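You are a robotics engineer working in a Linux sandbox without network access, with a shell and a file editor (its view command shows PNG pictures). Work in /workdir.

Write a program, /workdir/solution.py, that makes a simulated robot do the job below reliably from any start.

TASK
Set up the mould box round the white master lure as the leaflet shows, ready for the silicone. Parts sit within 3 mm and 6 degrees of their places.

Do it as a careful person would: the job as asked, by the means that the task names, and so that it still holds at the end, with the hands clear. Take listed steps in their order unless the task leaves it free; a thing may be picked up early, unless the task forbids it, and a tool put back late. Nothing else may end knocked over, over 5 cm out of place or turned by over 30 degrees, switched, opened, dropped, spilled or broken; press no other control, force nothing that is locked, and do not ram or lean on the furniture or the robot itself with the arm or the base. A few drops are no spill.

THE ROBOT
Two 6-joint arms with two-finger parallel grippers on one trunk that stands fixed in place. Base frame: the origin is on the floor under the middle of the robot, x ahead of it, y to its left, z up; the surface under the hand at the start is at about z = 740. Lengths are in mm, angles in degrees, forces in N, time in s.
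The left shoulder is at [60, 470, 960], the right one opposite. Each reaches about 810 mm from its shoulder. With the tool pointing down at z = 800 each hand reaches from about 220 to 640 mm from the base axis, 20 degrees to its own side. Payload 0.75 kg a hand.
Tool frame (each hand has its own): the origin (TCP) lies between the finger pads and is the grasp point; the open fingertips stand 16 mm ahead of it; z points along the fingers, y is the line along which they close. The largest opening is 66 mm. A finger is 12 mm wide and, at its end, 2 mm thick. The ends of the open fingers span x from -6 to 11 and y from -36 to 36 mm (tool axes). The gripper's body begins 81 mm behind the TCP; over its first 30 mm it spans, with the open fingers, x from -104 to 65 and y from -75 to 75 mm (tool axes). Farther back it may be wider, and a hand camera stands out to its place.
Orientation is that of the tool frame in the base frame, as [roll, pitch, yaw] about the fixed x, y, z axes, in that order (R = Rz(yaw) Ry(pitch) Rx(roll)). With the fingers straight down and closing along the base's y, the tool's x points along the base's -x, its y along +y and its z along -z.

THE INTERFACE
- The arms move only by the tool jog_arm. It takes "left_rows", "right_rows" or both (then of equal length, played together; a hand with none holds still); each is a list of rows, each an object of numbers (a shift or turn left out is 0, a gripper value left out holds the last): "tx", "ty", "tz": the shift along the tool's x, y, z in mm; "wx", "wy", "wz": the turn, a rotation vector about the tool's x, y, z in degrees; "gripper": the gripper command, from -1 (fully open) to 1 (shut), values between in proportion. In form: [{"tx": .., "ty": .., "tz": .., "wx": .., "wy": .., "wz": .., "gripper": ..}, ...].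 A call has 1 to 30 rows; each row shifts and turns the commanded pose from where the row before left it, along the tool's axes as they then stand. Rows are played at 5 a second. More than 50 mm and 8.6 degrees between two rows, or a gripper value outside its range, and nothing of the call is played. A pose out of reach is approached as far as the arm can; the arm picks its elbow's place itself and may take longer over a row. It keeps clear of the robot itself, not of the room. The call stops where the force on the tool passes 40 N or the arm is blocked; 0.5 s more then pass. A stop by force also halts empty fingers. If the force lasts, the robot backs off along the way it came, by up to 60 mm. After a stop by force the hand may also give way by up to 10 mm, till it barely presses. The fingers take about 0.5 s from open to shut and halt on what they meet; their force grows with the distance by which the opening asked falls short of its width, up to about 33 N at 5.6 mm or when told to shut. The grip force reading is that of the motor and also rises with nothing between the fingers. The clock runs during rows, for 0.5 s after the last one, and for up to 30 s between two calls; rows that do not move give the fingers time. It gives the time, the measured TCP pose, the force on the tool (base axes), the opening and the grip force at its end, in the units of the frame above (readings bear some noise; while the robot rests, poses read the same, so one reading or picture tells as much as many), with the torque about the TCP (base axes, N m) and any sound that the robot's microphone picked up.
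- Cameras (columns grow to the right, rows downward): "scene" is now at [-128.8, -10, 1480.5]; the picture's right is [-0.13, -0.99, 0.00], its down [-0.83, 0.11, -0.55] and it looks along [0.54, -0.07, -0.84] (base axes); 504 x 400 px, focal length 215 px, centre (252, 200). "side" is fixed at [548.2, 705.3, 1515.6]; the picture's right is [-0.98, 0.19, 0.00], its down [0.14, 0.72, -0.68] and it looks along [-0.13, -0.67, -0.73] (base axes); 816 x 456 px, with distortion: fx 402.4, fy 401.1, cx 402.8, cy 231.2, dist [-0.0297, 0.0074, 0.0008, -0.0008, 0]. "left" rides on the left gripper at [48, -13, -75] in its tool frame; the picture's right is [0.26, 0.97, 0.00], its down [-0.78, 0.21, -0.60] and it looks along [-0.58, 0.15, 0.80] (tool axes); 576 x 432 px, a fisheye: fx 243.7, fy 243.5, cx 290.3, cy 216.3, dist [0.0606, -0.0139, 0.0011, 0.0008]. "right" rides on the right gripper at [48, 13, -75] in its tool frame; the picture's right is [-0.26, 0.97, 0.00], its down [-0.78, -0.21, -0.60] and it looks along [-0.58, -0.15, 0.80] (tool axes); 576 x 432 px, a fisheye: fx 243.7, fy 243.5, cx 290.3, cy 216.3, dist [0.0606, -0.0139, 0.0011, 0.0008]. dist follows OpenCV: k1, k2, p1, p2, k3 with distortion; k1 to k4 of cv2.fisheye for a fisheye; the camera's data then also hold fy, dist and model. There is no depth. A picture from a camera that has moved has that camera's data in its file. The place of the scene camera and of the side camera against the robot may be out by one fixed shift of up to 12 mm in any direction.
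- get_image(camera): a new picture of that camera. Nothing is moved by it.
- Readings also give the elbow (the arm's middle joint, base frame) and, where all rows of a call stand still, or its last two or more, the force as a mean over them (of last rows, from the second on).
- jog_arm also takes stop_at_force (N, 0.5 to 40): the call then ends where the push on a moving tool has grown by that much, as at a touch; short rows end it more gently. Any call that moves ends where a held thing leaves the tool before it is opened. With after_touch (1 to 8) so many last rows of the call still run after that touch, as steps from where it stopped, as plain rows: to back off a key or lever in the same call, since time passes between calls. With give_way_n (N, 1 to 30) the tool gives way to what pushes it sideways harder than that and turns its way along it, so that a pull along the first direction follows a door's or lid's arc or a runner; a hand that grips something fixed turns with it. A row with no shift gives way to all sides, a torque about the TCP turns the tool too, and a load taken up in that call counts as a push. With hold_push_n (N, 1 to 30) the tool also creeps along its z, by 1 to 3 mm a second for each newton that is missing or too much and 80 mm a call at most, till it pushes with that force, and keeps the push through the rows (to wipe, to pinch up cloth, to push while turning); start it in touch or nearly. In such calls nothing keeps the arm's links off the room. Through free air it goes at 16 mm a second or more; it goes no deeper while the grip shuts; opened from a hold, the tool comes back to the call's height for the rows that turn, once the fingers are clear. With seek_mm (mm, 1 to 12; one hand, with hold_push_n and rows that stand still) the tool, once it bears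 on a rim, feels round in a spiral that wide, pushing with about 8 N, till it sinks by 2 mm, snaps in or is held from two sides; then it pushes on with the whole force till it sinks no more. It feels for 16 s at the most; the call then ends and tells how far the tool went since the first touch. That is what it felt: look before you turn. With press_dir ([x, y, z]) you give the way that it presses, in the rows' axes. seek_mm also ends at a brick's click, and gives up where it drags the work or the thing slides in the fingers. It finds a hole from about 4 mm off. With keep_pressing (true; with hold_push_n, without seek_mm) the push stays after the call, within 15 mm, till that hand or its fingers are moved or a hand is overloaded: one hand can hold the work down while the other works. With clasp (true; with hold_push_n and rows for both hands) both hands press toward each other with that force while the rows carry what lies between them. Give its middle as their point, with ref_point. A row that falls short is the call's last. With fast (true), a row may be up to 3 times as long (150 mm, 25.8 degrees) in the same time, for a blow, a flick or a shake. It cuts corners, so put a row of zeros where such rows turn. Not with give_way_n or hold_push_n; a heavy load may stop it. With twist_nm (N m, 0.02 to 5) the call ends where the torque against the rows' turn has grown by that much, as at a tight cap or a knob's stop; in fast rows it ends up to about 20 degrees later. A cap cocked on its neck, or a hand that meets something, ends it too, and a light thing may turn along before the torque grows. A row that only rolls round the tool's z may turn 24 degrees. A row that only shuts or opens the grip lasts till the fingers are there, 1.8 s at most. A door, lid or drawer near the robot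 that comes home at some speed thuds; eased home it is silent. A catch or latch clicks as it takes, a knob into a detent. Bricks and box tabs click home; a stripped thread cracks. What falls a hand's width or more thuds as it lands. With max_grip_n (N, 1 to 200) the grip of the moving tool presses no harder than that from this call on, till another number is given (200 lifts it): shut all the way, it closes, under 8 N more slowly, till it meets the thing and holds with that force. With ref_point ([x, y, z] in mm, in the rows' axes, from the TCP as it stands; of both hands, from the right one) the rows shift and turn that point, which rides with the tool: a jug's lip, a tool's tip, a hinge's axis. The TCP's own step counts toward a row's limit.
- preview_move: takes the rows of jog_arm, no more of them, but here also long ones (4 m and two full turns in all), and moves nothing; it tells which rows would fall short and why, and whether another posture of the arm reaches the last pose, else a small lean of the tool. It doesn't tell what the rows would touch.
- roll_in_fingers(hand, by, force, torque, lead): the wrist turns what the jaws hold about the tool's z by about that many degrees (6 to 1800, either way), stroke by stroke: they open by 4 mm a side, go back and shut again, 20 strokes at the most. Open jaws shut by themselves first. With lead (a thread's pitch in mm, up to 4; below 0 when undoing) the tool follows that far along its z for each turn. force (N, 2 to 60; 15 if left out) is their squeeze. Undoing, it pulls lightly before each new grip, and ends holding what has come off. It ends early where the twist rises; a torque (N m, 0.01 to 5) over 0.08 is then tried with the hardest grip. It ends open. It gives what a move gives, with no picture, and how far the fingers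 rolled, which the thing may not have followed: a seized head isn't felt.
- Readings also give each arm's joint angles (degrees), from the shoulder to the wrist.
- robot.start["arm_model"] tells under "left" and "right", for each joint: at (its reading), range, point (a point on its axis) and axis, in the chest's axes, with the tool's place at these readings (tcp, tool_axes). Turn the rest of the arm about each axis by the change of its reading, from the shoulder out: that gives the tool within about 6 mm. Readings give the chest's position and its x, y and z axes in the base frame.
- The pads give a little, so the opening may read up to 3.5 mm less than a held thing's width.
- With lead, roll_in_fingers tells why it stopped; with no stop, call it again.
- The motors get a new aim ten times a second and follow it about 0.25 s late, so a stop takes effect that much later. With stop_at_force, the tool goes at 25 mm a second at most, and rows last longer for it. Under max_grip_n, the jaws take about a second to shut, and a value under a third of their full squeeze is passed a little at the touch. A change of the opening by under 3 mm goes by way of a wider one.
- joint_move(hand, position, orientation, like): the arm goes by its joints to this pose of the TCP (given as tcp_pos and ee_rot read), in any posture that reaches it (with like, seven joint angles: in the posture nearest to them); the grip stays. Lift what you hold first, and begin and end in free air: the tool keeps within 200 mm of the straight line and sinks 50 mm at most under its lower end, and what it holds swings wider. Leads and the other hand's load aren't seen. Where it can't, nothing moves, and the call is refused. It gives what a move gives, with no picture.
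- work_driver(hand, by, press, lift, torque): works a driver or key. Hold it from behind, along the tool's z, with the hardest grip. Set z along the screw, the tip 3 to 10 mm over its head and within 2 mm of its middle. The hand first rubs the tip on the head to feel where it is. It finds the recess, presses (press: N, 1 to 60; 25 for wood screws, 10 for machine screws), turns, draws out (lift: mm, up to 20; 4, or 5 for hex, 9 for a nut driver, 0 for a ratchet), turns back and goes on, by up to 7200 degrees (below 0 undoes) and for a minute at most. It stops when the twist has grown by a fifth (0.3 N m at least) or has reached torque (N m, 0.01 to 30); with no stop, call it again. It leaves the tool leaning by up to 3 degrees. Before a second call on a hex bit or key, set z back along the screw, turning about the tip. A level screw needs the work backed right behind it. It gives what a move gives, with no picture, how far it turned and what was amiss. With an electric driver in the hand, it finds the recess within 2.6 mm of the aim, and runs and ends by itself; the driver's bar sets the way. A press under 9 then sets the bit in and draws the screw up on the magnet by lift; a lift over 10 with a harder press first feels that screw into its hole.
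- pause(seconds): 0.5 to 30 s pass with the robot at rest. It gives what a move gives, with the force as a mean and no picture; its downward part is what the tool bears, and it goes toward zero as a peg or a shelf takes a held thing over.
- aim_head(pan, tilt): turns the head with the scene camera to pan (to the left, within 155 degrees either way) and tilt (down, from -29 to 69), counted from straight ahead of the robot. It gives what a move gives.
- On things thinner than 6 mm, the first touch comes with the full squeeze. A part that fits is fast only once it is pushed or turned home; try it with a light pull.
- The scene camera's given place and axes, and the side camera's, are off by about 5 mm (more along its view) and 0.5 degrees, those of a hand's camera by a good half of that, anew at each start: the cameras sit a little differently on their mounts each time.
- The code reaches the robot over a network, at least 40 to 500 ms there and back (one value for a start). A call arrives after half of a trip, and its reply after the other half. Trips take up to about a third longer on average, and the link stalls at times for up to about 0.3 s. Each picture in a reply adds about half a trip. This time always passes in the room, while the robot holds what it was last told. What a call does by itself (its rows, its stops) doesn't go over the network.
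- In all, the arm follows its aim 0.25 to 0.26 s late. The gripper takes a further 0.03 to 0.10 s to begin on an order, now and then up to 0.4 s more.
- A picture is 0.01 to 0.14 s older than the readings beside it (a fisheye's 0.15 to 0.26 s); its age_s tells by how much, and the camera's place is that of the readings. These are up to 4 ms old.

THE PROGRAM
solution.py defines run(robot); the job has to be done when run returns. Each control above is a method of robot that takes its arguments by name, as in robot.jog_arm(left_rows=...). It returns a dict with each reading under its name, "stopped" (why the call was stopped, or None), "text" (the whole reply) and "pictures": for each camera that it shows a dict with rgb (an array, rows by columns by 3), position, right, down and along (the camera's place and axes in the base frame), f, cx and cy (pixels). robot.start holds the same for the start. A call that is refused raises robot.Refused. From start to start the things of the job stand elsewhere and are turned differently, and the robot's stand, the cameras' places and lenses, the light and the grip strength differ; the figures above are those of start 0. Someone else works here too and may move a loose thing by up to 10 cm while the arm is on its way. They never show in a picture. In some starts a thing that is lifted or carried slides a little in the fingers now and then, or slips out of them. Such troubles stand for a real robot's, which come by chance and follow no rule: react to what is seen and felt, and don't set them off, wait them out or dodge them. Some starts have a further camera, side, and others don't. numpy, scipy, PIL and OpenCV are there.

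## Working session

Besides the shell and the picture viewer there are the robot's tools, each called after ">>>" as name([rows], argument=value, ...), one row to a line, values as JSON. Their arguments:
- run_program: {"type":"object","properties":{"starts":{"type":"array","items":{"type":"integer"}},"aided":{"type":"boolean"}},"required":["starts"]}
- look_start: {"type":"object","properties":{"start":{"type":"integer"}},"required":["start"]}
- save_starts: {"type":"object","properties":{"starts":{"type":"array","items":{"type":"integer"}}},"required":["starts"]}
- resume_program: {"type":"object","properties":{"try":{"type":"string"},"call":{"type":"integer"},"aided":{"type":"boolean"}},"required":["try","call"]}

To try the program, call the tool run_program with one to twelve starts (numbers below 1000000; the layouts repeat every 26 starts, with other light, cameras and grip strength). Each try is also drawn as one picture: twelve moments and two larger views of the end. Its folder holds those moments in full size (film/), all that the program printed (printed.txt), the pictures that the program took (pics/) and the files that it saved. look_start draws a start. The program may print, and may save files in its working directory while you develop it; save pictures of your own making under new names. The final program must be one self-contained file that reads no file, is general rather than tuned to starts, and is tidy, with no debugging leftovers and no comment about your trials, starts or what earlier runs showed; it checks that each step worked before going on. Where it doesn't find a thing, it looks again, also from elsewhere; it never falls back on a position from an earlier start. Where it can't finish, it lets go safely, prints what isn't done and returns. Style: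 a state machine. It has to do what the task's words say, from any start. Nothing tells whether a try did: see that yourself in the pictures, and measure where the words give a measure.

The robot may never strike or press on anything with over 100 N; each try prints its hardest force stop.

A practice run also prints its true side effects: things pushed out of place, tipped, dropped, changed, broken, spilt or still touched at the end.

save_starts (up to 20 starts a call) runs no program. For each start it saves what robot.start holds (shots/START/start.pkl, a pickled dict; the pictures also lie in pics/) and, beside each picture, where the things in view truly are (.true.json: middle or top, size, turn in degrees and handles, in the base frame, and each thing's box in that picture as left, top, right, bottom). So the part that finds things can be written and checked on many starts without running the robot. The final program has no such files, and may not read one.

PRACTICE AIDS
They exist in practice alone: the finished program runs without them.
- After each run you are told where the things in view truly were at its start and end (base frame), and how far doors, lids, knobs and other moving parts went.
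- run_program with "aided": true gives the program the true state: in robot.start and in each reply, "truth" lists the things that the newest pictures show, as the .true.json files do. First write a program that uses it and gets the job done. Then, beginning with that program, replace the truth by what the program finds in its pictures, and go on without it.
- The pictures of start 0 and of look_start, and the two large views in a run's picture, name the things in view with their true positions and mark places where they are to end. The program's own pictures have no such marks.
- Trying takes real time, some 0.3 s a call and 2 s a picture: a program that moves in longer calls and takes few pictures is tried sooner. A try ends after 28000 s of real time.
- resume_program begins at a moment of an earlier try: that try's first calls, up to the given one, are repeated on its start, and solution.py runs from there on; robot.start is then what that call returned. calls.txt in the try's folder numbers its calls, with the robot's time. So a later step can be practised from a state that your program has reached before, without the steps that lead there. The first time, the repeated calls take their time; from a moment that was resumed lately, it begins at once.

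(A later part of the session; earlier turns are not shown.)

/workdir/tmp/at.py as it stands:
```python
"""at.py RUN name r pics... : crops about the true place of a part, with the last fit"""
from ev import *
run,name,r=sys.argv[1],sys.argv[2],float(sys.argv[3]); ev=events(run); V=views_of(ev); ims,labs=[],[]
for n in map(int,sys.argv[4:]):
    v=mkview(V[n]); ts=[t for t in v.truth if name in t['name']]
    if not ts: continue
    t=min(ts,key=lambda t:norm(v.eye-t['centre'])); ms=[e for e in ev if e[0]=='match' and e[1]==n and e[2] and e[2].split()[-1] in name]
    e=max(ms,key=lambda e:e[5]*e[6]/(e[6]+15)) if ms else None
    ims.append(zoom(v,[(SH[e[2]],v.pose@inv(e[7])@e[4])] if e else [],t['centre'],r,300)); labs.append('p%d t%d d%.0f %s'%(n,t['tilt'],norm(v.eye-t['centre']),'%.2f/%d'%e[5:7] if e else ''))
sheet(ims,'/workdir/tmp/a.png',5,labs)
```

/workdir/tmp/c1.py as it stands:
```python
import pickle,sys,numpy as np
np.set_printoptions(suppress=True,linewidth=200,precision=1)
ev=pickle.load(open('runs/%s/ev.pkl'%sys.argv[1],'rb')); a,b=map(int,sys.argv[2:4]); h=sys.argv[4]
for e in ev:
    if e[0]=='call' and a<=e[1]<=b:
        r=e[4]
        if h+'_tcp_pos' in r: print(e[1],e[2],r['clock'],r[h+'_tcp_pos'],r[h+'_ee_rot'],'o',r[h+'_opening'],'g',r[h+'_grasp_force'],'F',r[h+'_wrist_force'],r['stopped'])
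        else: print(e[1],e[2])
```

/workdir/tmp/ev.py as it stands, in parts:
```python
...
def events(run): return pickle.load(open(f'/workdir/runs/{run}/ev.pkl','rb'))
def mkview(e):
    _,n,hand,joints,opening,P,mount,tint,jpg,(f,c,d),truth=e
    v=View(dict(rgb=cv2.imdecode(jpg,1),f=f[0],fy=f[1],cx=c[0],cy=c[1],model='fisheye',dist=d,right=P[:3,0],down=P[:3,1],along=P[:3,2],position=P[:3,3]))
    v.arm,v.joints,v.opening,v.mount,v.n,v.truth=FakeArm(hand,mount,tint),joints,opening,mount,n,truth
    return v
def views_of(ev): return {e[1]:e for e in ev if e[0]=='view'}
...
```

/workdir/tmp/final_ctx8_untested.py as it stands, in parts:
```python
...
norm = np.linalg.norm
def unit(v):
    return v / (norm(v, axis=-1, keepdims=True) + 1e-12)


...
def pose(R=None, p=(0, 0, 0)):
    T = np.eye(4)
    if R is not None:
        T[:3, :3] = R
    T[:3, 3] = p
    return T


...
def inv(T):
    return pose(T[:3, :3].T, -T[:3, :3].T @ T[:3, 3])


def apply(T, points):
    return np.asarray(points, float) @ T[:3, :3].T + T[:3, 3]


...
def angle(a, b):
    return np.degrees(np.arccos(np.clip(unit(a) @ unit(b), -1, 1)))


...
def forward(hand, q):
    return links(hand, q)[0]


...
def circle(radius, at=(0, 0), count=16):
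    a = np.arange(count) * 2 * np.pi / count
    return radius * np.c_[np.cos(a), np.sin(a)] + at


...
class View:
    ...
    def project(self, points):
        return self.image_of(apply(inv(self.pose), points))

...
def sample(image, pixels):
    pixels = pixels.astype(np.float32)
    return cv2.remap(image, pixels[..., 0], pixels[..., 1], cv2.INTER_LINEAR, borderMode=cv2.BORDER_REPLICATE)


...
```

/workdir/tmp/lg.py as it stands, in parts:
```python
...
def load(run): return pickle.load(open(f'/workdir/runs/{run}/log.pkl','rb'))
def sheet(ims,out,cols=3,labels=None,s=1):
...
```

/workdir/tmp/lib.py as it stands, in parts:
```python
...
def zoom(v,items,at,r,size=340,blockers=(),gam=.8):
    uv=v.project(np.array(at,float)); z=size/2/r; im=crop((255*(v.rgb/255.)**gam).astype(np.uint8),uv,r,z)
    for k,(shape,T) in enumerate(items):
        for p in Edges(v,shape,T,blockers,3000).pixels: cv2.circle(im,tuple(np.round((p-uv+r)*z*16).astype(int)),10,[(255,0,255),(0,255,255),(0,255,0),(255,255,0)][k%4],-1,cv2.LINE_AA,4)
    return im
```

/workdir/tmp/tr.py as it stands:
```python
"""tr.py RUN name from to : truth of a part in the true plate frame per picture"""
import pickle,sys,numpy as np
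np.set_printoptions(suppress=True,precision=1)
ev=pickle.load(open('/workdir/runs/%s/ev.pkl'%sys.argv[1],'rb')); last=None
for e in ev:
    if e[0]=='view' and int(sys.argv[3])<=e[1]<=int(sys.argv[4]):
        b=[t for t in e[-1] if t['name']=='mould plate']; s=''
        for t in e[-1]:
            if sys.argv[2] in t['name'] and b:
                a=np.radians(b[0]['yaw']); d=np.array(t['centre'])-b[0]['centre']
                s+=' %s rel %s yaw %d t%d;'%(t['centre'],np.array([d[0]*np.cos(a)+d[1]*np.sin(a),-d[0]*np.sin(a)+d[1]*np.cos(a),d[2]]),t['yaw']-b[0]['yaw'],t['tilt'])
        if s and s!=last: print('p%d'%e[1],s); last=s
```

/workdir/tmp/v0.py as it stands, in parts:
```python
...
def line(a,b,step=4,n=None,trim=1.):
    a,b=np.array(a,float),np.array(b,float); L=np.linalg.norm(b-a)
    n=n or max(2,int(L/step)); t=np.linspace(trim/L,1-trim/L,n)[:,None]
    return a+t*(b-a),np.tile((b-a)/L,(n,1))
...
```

```bash
cd /workdir
cat > tmp/fo.py <<'E'
from ev import *
import collections
S=collections.defaultdict(list)
for run in sorted(glob.glob('/workdir/runs/%s_start*'%sys.argv[1])):
    for e in events(os.path.basename(run)):
        if e[0]=='follow' and e[11] and e[12]:
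            _,c,hand,q0,goal,aim,q,s0,s1,sag,fr,free,r,who=e
            d=forward(hand,q)[:3,3]-forward(hand,goal)[:3,3]; m=forward(hand,goal)[:3,3]-forward(hand,q0)[:3,3]
            S[who,'up' if s1[1]<0 else 'down','long' if norm(m)>12 else 'short'].append(np.r_[norm(d[:2]),d[2]])
for k,v in sorted(S.items()): v=np.array(v); print(k,len(v),'xy mean %.1f p90 %.1f  z mean %.1f sd %.1f'%(v[:,0].mean(),np.percentile(v[:,0],90),v[:,1].mean(),v[:,1].std()))
E
cd tmp; python3 fo.py 018; grep -h PEGVIEW ../runs/018_start{11,16,18,44}/log.txt | cut -c1-90
```

```text
('finish', 'down', 'short') 5 xy mean 1.1 p90 1.9  z mean 0.7 sd 0.8
('finish', 'up', 'long') 5 xy mean 1.6 p90 2.7  z mean -0.4 sd 1.3
('go', 'down', 'long') 536 xy mean 1.6 p90 2.9  z mean -0.3 sd 1.8
('go', 'down', 'short') 1 xy mean 0.8 p90 0.8  z mean -0.9 sd 0.0
('go', 'up', 'long') 275 xy mean 1.8 p90 3.1  z mean 0.7 sd 2.0
('go', 'up', 'short') 4 xy mean 1.7 p90 2.0  z mean 1.1 sd 1.1
('poise', 'down', 'long') 2 xy mean 0.7 p90 0.8  z mean -0.5 sd 3.3
('poise', 'down', 'short') 244 xy mean 1.0 p90 1.8  z mean -0.0 sd 1.6
('slide', 'down', 'long') 371 xy mean 1.1 p90 1.8  z mean 0.1 sd 1.5
('slide', 'down', 'short') 113 xy mean 1.1 p90 1.8  z mean -0.5 sd 1.5
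('slide', 'up', 'long') 307 xy mean 1.3 p90 2.6  z mean 0.9 sd 3.3
('slide', 'up', 'short') 43 xy mean 1.1 p90 1.8  z mean 1.4 sd 2.4
('survey', 'down', 'long') 48 xy mean 1.6 p90 2.4  z mean -1.1 sd 1.3
('survey', 'up', 'long') 48 xy mean 2.5 p90 4.5  z mean 1.9 sd 2.0
('survey', 'up', 'short') 16 xy mean 1.0 p90 1.5  z mean -1.5 sd 0.9
 132.1 c43 PEGVIEW p18 1 32.25393304185055 161.46759051191688 0.8475098030434715 0.9997737
 132.1 c43 PEGVIEW none -1
 135.2 c45 PEGVIEW p19 1 34.80509811633947 165.37635810058603 0.7919715631891181 0.9998660
 135.2 c45 PEGVIEW none -1
 138.3 c47 PEGVIEW p20 1 27.781652469700987 161.61554778399602 0.7884615384615383 0.999108
 147.7 c50 PEGVIEW p21 -1 43.29215873390496 163.59836512579278 0.9761904761904762 0.999999
 156.7 c53 PEGVIEW p22 1 32.61977927734728 163.34040882557858 0.8269230769230769 0.9995134
 156.7 c53 PEGVIEW none -1
 129.9 c43 PEGVIEW p18 1 32.318704703514896 156.54562945431402 0.7613618303090334 0.999930
 140.0 c46 PEGVIEW p19 -1 39.15224024883172 153.50294326207904 0.6666666666666666 0.999966
 149.5 c49 PEGVIEW p20 1 33.45929393230381 153.0877231713031 0.8040227535110647 0.99998383
 159.2 c52 PEGVIEW p21 -1 42.48904393597263 155.95352134217254 0.9375 0.9992855245739763
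 168.8 c55 PEGVIEW p22 1 34.794045068647726 156.7781135443714 0.7400406663324319 0.9999281
 178.1 c58 PEGVIEW p23 -1 42.90413007453613 149.18988706976543 0.7884615384615384 0.999999
 187.2 c61 PEGVIEW p24 1 40.16754648962623 148.72010527860922 0.7352941176470589 0.9999997
 196.8 c64 PEGVIEW p25 -1 44.09764729341715 154.3479070233542 0.9791666666666666 0.9979662
  91.3 c40 PEGVIEW none 1
  91.3 c40 PEGVIEW none -1
  91.3 c40 PEGVIEW none 1
  91.3 c40 PEGVIEW none -1
  91.3 c40 PEGVIEW none 1
  91.3 c40 PEGVIEW none -1
  91.3 c40 PEGVIEW none 1
  91.3 c40 PEGVIEW none -1
  85.1 c40 PEGVIEW none 1
  85.1 c40 PEGVIEW none -1
  85.1 c40 PEGVIEW none 1
  85.1 c40 PEGVIEW none -1
  85.1 c40 PEGVIEW none 1
  85.1 c40 PEGVIEW none -1
  85.1 c40 PEGVIEW none 1
  85.1 c40 PEGVIEW none -1
```

```bash
cd /workdir && cat > tmp/pg4.py <<'E'
from ev import *
data=[]
for run in sorted(glob.glob('/workdir/runs/01[578]_start*')):
    run=os.path.basename(run)
    try: ev=events(run)
    except Exception: continue
    V=views_of(ev); best={}
    for e in ev:
        if e[0]=='match' and e[2]=='peg' and e[1] in V and (e[1] not in best or e[5]>best[e[1]][5]): best[e[1]]=e
    for n,e in best.items():
        if not 5<V[n][4]<10: continue
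        v=mkview(V[n]); T=v.pose@inv(e[7])@e[4]
        ts=[t for t in v.truth if 'peg' in t['name']]; t=min(ts,key=lambda t:norm(T[:3,3]-t['centre'])) if ts else None
        data.append((run,V[n],T,e[5],t['tilt'] if t and norm(T[:3,3]-t['centre'])<15 else -1,angle(T[:3,2],v.eye-T[:3,3])))
pickle.dump(data,open('/workdir/tmp/pegs.pkl','wb')); print(len(data), np.histogram([d[5] for d in data],range(0,130,10))[0])
flat=[d for d in data if d[4]>100]; print([(d[0],d[1][1],round(d[5])) for d in flat])
rest=sorted([d for d in data if 0<=d[4]<100],key=lambda d:d[5]); rest=rest[::len(rest)//(40-len(flat))+1]
ims,labs=[],[]
for run,e,T,s,tilt,a in flat+rest:
    v=mkview(e); ims.append(zoom(v,[],apply(T,(0,0,7)),28,190)); labs.append('%s p%d t%d a%.0f'%(run[1:3]+run[9:],v.n,tilt,a))
sheet(ims,'/workdir/tmp/a.png',8,labs)
E
cd tmp; python3 pg4.py
```

```text
476 [151  52  67 102  56  31  15   0   1   1   0   0]
[('018_start18', 59, 17), ('018_start18', 60, 22), ('018_start18', 61, 61), ('018_start44', 66, 17), ('018_start44', 67, 8), ('018_start44', 68, 17), ('018_start44', 69, 17), ('018_start44', 70, 16), ('018_start44', 76, 15), ('018_start44', 77, 16), ('018_start44', 109, 32), ('018_start44', 110, 33), ('018_start44', 111, 33), ('018_start44', 112, 29), ('018_start6', 66, 16), ('018_start6', 75, 9), ('018_start6', 76, 8), ('018_start6', 77, 8), ('018_start6', 78, 8)]
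```

View /workdir/tmp/a.png

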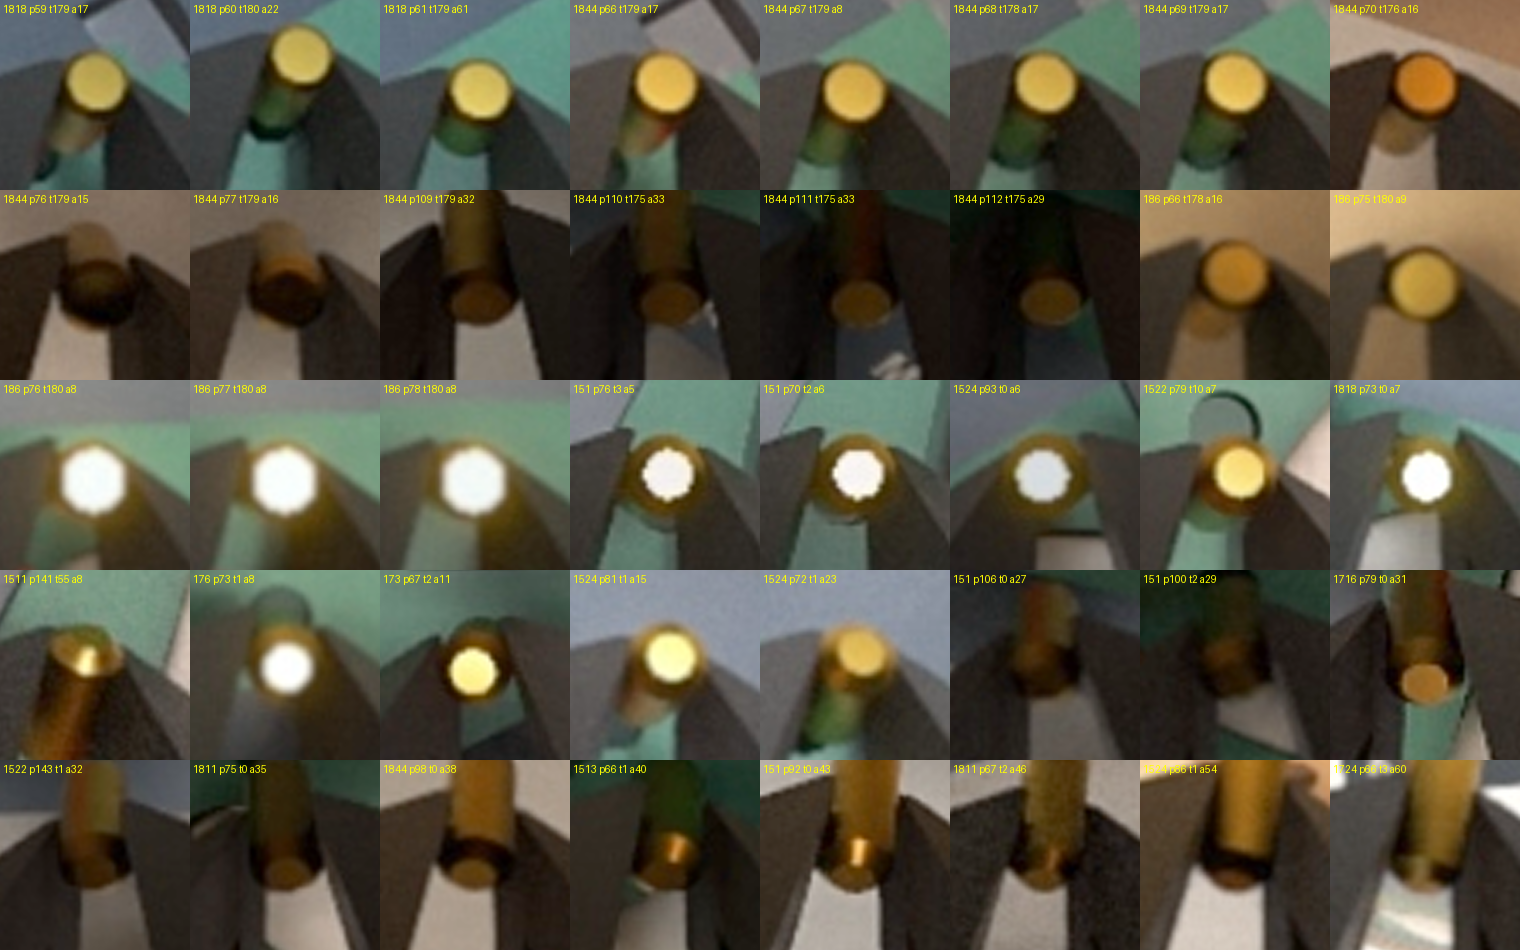

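```bash
cd /workdir && grep -n "peg" runs/018_start6/log.txt | grep -v judge | sed -n 2,12p | cut -c1-170; sed -n 8p runs/018_start6/log.txt | cut -c130-; python3 tmp/tr.py 018_start6 peg 1 80 | cut -c1-330 | sed 's/rel [^]]*] yaw -\?[0-9]*//g' | head -20; ls tmp/*.png | head -30
```

```text
60: 356.8 c171 CHOOSE peg [628.5  28.7 750.4] -> [ 66.2 -19.0] l tilt40 o24[0 0 2]   cpu 77
66: 395.4 c191 CHECK peg CHOOSE p57 0.56/52 TRUE [ 0.2 -1.8  0.9] t90
67: 395.4 c191 CHOOSE peg [376.6 -56.4 744.4] -> [ 66.2 -19.0] r tilt-30 o24[-2  0  2]   cpu 88
73: 442.1 c211 CHECK peg CHOOSE p62 0.67/42 TRUE [-0.3 -0.9  1.4] t90
74: 442.1 c211 CHOOSE peg [ 303.2 -104.3  742.9] -> [66.2 19.0] l tilt46 o24[2 0 2]   cpu 98
80: 489.8 c231 CHECK peg CHOOSE p67 0.72/26 TRUE [-0.6 -0.5 -0.3] t180
81: 489.8 c231 CHOOSE peg [428.5 279.3 759.6] -> [ 66.2 -19.0] l tilt-30 o24[0 0 2]   cpu 104
87: 521.0 c251 CHECK peg CHOOSE p72 0.68/27 TRUE [-1.2 -0.2 -0.2] t0
88: 521.0 c251 CHOOSE peg [363.4 210.3 759.5] -> [ 66.2 -19.0] l tilt-30 o24[0 0 2]   cpu 109
97: 561.8 c275 CHECK peg CHOOSE p79 0.55/38 TRUE [-0.0  0.7  0.0] t180
98: 561.8 c275 CHOOSE peg [382.0 140.9 759.5] -> [66.2 19.0] l tilt-20 o24[0 0 2]   cpu 113
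  777] t0; bed [342 263 756] t1; lure [468 250 758] t2; wedge [374 -37 749] t0; peg [428 279 760] t0; peg [329 -26 750] t0; peg [377  48 751] t0; peg [629  29 750] t0; post [ 376 -217  771] t0; post [ 295 -259  771] t0; post [ 385 -569  771] t0; post [ 432 -579  771] t0;
p1  [375.0, 49.0, 750.0]  t0; [625.0, 29.0, 750.0]  t0; [425.0, 280.0, 759.0]  t0; [327.0, -27.0, 750.0]  t0;
p55  [375.0, 49.0, 750.0]  t0; [627.0, 26.0, 806.0]  t0; [425.0, 280.0, 759.0]  t0; [327.0, -27.0, 750.0]  t0;
p56  [375.0, 49.0, 750.0]  t0; [369.0, -48.0, 794.0]  t23; [425.0, 280.0, 759.0]  t0; [327.0, -27.0, 750.0]  t0;
p57  [375.0, 49.0, 750.0]  t0; [375.0, -58.0, 745.0]  t90; [425.0, 280.0, 759.0]  t0; [327.0, -27.0, 750.0]  t0;
p60  [375.0, 49.0, 750.0]  t0; [370.0, -59.0, 788.0]  t90; [425.0, 280.0, 759.0]  t0; [327.0, -27.0, 750.0]  t0;
p61  [375.0, 49.0, 750.0]  t0; [301.0, -107.0, 789.0]  t90; [425.0, 280.0, 759.0]  t0; [327.0, -27.0, 750.0]  t0;
p62  [375.0, 49.0, 750.0]  t0; [301.0, -105.0, 744.0]  t90; [425.0, 280.0, 759.0]  t0; [327.0, -27.0, 750.0]  t0;
p65  [375.0, 49.0, 750.0]  t0; [305.0, -107.0, 794.0]  t90; [425.0, 280.0, 759.0]  t0; [327.0, -27.0, 750.0]  t0;
p66  [375.0, 49.0, 750.0]  t0; [358.0, 211.0, 801.0]  t178; [425.0, 280.0, 759.0]  t0; [327.0, -27.0, 750.0]  t0;
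p67  [375.0, 49.0, 750.0]  t0; [361.0, 210.0, 759.0]  t180; [425.0, 280.0, 759.0]  t0; [327.0, -27.0, 750.0]  t0;
p70  [375.0, 49.0, 750.0]  t0; [361.0, 210.0, 759.0]  t180; [429.0, 280.0, 806.0]  t0; [327.0, -27.0, 750.0]  t0;
p71  [375.0, 49.0, 750.0]  t0; [361.0, 210.0, 759.0]  t180; [378.0, 144.0, 802.0]  t0; [327.0, -27.0, 750.0]  t0;
p72  [375.0, 49.0, 750.0]  t0; [361.0, 210.0, 759.0]  t180; [379.0, 141.0, 759.0]  t0; [327.0, -27.0, 750.0]  t0;
p75  [375.0, 49.0, 750.0]  t0; [363.0, 211.0, 805.0]  t180; [379.0, 141.0, 759.0]  t0; [327.0, -27.0, 750.0]  t0;
p76  [375.0, 49.0, 750.0]  t0; [537.0, -20.0, 821.0]  t180; [379.0, 141.0, 759.0]  t0; [327.0, -27.0, 750.0]  t0;
p77  [375.0, 49.0, 750.0]  t0; [537.0, -18.0, 796.0]  t180; [379.0, 141.0, 759.0]  t0; [327.0, -27.0, 750.0]  t0;
p78  [375.0, 49.0, 750.0]  t0; [536.0, -20.0, 781.0]  t180; [379.0, 141.0, 759.0]  t0; [327.0, -27.0, 750.0]  t0;
p79  [375.0, 49.0, 750.0]  t0; [537.0, -20.0, 778.0]  t180; [379.0, 141.0, 759.0]  t0; [327.0, -27.0, 750.0]  t0;
tmp/a.png
tmp/b.png
tmp/c.png
tmp/d.png
tmp/peg.png
tmp/sides0.png
tmp/sides1.png
tmp/sides2.png
tmp/wedge.png
```

```bash
cd /workdir && sed -n 60,80p runs/018_start6/log.txt | cut -c1-170; python3 tmp/ev.py 018_start6 53 54 55 56 57 r=60 size=300 cols=5; python3 tmp/c1.py 018_start6 183 190 left
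```

```text
 356.8 c171 CHOOSE peg [628.5  28.7 750.4] -> [ 66.2 -19.0] l tilt40 o24[0 0 2]   cpu 77
 369.2 c174 APPROACH GRASP p53 0.85/42 [630.0  27.6 748.7] [625.0, 29.0, 750.0]
 380.7 c183 GRASP p55 hold [ -0.3   0.4  -5.1  -0.2 -22.4   0.1] 0.38/22 0.58/24 SLID o7.8 F 21.0
 386.7 c184 CARRY SET_DOWN l tilt18 o18[ 1  0 -3] [371.5 -48.0 750.5] 
 386.7 c185     look p56 hold [ -0.3   0.6  -5.2  -0.2 -22.1   0.1] 0.64/24 0.75/24 o7.8
 395.4 c190 SET_DOWN CHECK p56
 395.4 c191 CHECK peg CHOOSE p57 0.56/52 TRUE [ 0.2 -1.8  0.9] t90
 395.4 c191 CHOOSE peg [376.6 -56.4 744.4] -> [ 66.2 -19.0] r tilt-30 o24[-2  0  2]   cpu 88
 416.6 c195 APPROACH GRASP p58 0.77/42 [377.0 -57.6 743.3] [375.0, -58.0, 745.0]
 426.4 c203 GRASP p60 hold [ 0.4 -0.1 -0.9  0.1 -0.1 -0.1] 0.64/24 0.70/23 o7.8 F 20.8
 433.6 c204 CARRY SET_DOWN r tilt-30 o18[-1  0  2] [ 302.8 -104.4  744.4] 
 433.6 c205     look p61 hold [ 0.3 -0.1 -0.9  0.0 -0.1 -0.0] 0.65/23 0.68/23 o7.8
 442.1 c210 SET_DOWN CHECK p61
 442.1 c211 CHECK peg CHOOSE p62 0.67/42 TRUE [-0.3 -0.9  1.4] t90
 442.1 c211 CHOOSE peg [ 303.2 -104.3  742.9] -> [66.2 19.0] l tilt46 o24[2 0 2]   cpu 98
 460.9 c215 APPROACH GRASP p63 0.53/48 [ 303.5 -105.7  742.8] [301.0, -105.0, 744.0]
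 471.7 c223 GRASP p65 hold [-1.5  0.1 -3.3  0.0  2.6  0.1] 0.23/24 0.41/23 SLID o7.8 F 20.6
 480.9 c224 CARRY SET_DOWN l tilt-42 o18[-2  0  1] [362.6 210.6 759.5] 
 480.9 c225     look p66 hold [-1.3  0.4 -3.2  0.3  3.5  0.3] 0.58/25 0.56/29 o7.8
 489.8 c230 SET_DOWN CHECK p66
 489.8 c231 CHECK peg CHOOSE p67 0.72/26 TRUE [-0.6 -0.5 -0.3] t180
183 get_image
184 jog_arm 386.7 [369.7, -46.0, 808.9] [-178.8, 17.0, 123.2] o 7.8 g 20.8 F [1.4, -2.2, 3.3] None
185 get_image
186 jog_arm 388.7 [370.4, -47.5, 779.4] [-178.7, 17.4, 123.1] o 7.8 g 21.4 F [1.7, -2.5, 2.8] None
187 jog_arm 389.8 [370.1, -47.3, 769.1] [-178.7, 17.4, 123.1] o 7.8 g 20.6 F [0.8, -1.8, 2.9] None
188 jog_arm 390.9 [371.0, -48.3, 765.3] [-178.5, 17.8, 123.1] o 7.8 g 21.2 F [-3.9, 4.5, 6.7] None
189 jog_arm 393.5 [371.1, -48.3, 765.2] [-178.5, 17.8, 123.1] o 18.6 g 0.2 F [3.6, -6.0, -1.4] None
190 jog_arm 395.4 [373.5, -49.3, 815.5] [-178.7, 18.4, 123.6] o 18.6 g 0.2 F [0.0, 0.6, -5.2] None
```

View /workdir/tmp/a.png

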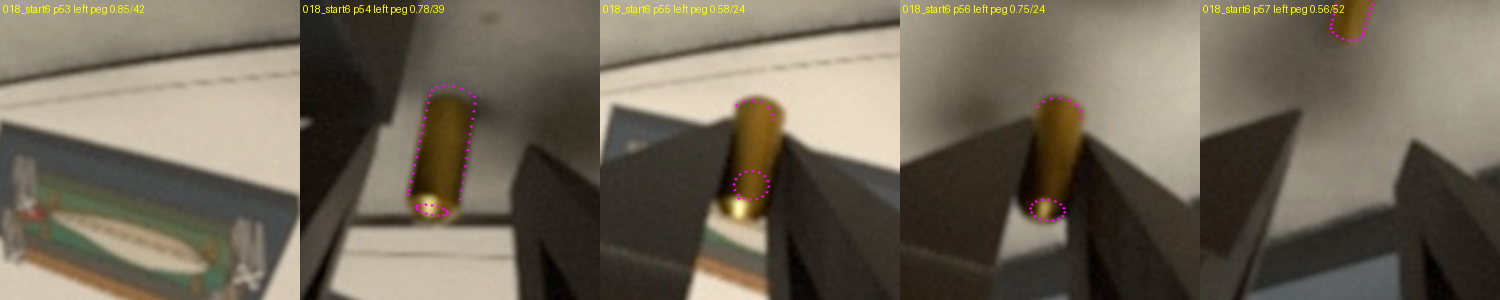

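```bash
cd /workdir && cat > tmp/pg5.py <<'E'
from ev import *
def disc_contrast(T, view, radius):
    eye = apply(inv(T), view.eye)
    middles = np.array(list(itertools.product(np.arange(-2, 2.1, .25), repeat=2)))
    inner, outer = (sample(view.tone, view.project(apply(T, np.dstack([middles[:, None] + circle(radius + d, count=24), np.full((len(middles), 24), 10.6 * np.sign(eye[2]))])))) for d in (-.4, .4))
    steps = (inner - outer).mean(2)
    return np.sqrt(np.maximum(np.percentile(np.abs(steps), 25, axis=1), 0)).max()
def ev2(T, view): return disc_contrast(T, view, 2.7), disc_contrast(T, view, 3.5)
if __name__=='__main__':
    data=[]
    for run in sorted(glob.glob('/workdir/runs/01[578]_start*')):
        run=os.path.basename(run)
        try: ev=events(run)
        except Exception: continue
        V=views_of(ev); best={}
        for e in ev:
            if e[0]=='match' and e[2]=='peg' and e[1] in V and (e[1] not in best or e[5]*e[6]/(e[6]+15)>best[e[1]][5]*best[e[1]][6]/(best[e[1]][6]+15)): best[e[1]]=e
        for n,e in best.items():
            v=mkview(V[n]); T=v.pose@inv(e[7])@e[4]
            ts=[t for t in v.truth if 'peg' in t['name']]; t=min(ts,key=lambda t:norm(T[:3,3]-t['centre'])) if ts else None
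            if t and norm(T[:3,3]-t['centre'])<12 and (t['tilt']<15 or t['tilt']>165) and T[2,2]>.9 and norm(v.eye-T[:3,3])<200:
                data.append((run,V[n],T,t['tilt']>90,angle(T[:3,2],v.eye-T[:3,3]),norm(v.eye-T[:3,3])))
    pickle.dump(data,open('/workdir/tmp/pegs.pkl','wb')); print(len(data))
E
cat > tmp/pg6.py <<'E'
from pg5 import *
data=pickle.load(open('/workdir/tmp/pegs.pkl','rb'))
R=np.array([(d[3],d[4],d[5],*ev2(d[2],mkview(d[1]))) for d in data]); E=R[:,3]-R[:,4]
for lo,hi in ((0,15),(15,30),(30,45),(45,90)):
  for near in (True,False):
    for flat in (0,1):
        m=(R[:,0]==flat)&(R[:,1]>=lo)&(R[:,1]<hi)&((R[:,2]<115)==near)
        if m.any(): print(lo,hi,'near' if near else 'far ','FLAT' if flat else 'cone',m.sum(),np.percentile(E[m],[0,3,10,50,90,100]) if not flat else np.sort(E[m]))
E
cd tmp; python3 pg5.py; python3 pg6.py
```

```text
749
0 15 near cone 193 [-0.12 -0.08 -0.02  0.31  0.47  0.57]
0 15 near FLAT 9 [-0.3  -0.28 -0.26 -0.15 -0.11 -0.07 -0.06 -0.02  0.02]
0 15 far  cone 74 [-0.09 -0.08 -0.06  0.03  0.2   0.36]
0 15 far  FLAT 6 [-0.14 -0.09 -0.08 -0.06 -0.04 -0.02]
15 30 near cone 90 [-0.15 -0.08 -0.04  0.02  0.1   0.3 ]
15 30 near FLAT 6 [-0.24 -0.14 -0.12 -0.09 -0.09 -0.01]
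15 30 far  cone 88 [-0.09 -0.06 -0.03  0.01  0.08  0.2 ]
15 30 far  FLAT 2 [-0.06 -0.01]
30 45 near cone 157 [-0.07 -0.04 -0.02  0.05  0.14  0.29]
30 45 near FLAT 4 [-0.05 -0.04  0.    0.  ]
30 45 far  cone 29 [-0.08 -0.07 -0.05 -0.03  0.02  0.07]
45 90 near cone 83 [-0.04 -0.03 -0.01  0.05  0.14  0.19]
45 90 far  cone 8 [-0.03 -0.03 -0.02 -0.01  0.02  0.04]
```

```bash
cd /workdir && cat > tmp/pg7.py <<'E'
from ev import *
data=pickle.load(open('/workdir/tmp/pegs.pkl','rb'))
def rect(T,v,R=6.5,s=.1):
    g=np.arange(-R,R,s); eye=apply(inv(T),v.eye); u=unit(eye*(1,1,0)); w=np.cross(Z,u)
    P=g[:,None,None]*u+g[None,:,None]*w+Z*10.6; px=v.project(apply(T,P)).astype(np.float32)
    im=cv2.remap(v.rgb,px[...,0],px[...,1],cv2.INTER_CUBIC).astype(float); im=(255*(im/max(im.max(),60))**.7).astype(np.uint8)
    for r in (2.7,3.5): cv2.line(im,(int(R/s-r/s),3+int(r*2)),(int(R/s+r/s),3+int(r*2)),(255,0,255))
    return im
flat=[d for d in data if d[3]]; cone=[d for d in data if not d[3] and d[4]<45]; rng=np.random.default_rng(0); cone=[cone[i] for i in rng.choice(len(cone),69,False)]
ds=sorted(flat,key=lambda d:d[4])+sorted(cone,key=lambda d:d[4])
sheet([rect(d[2],mkview(d[1])) for d in ds],'/workdir/tmp/a.png',12,['%s a%.0f d%.0f'%('F' if d[3] else 'c',d[4],d[5]) for d in ds])
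E
cd tmp; python3 pg7.py
```

```text
(no output)
```

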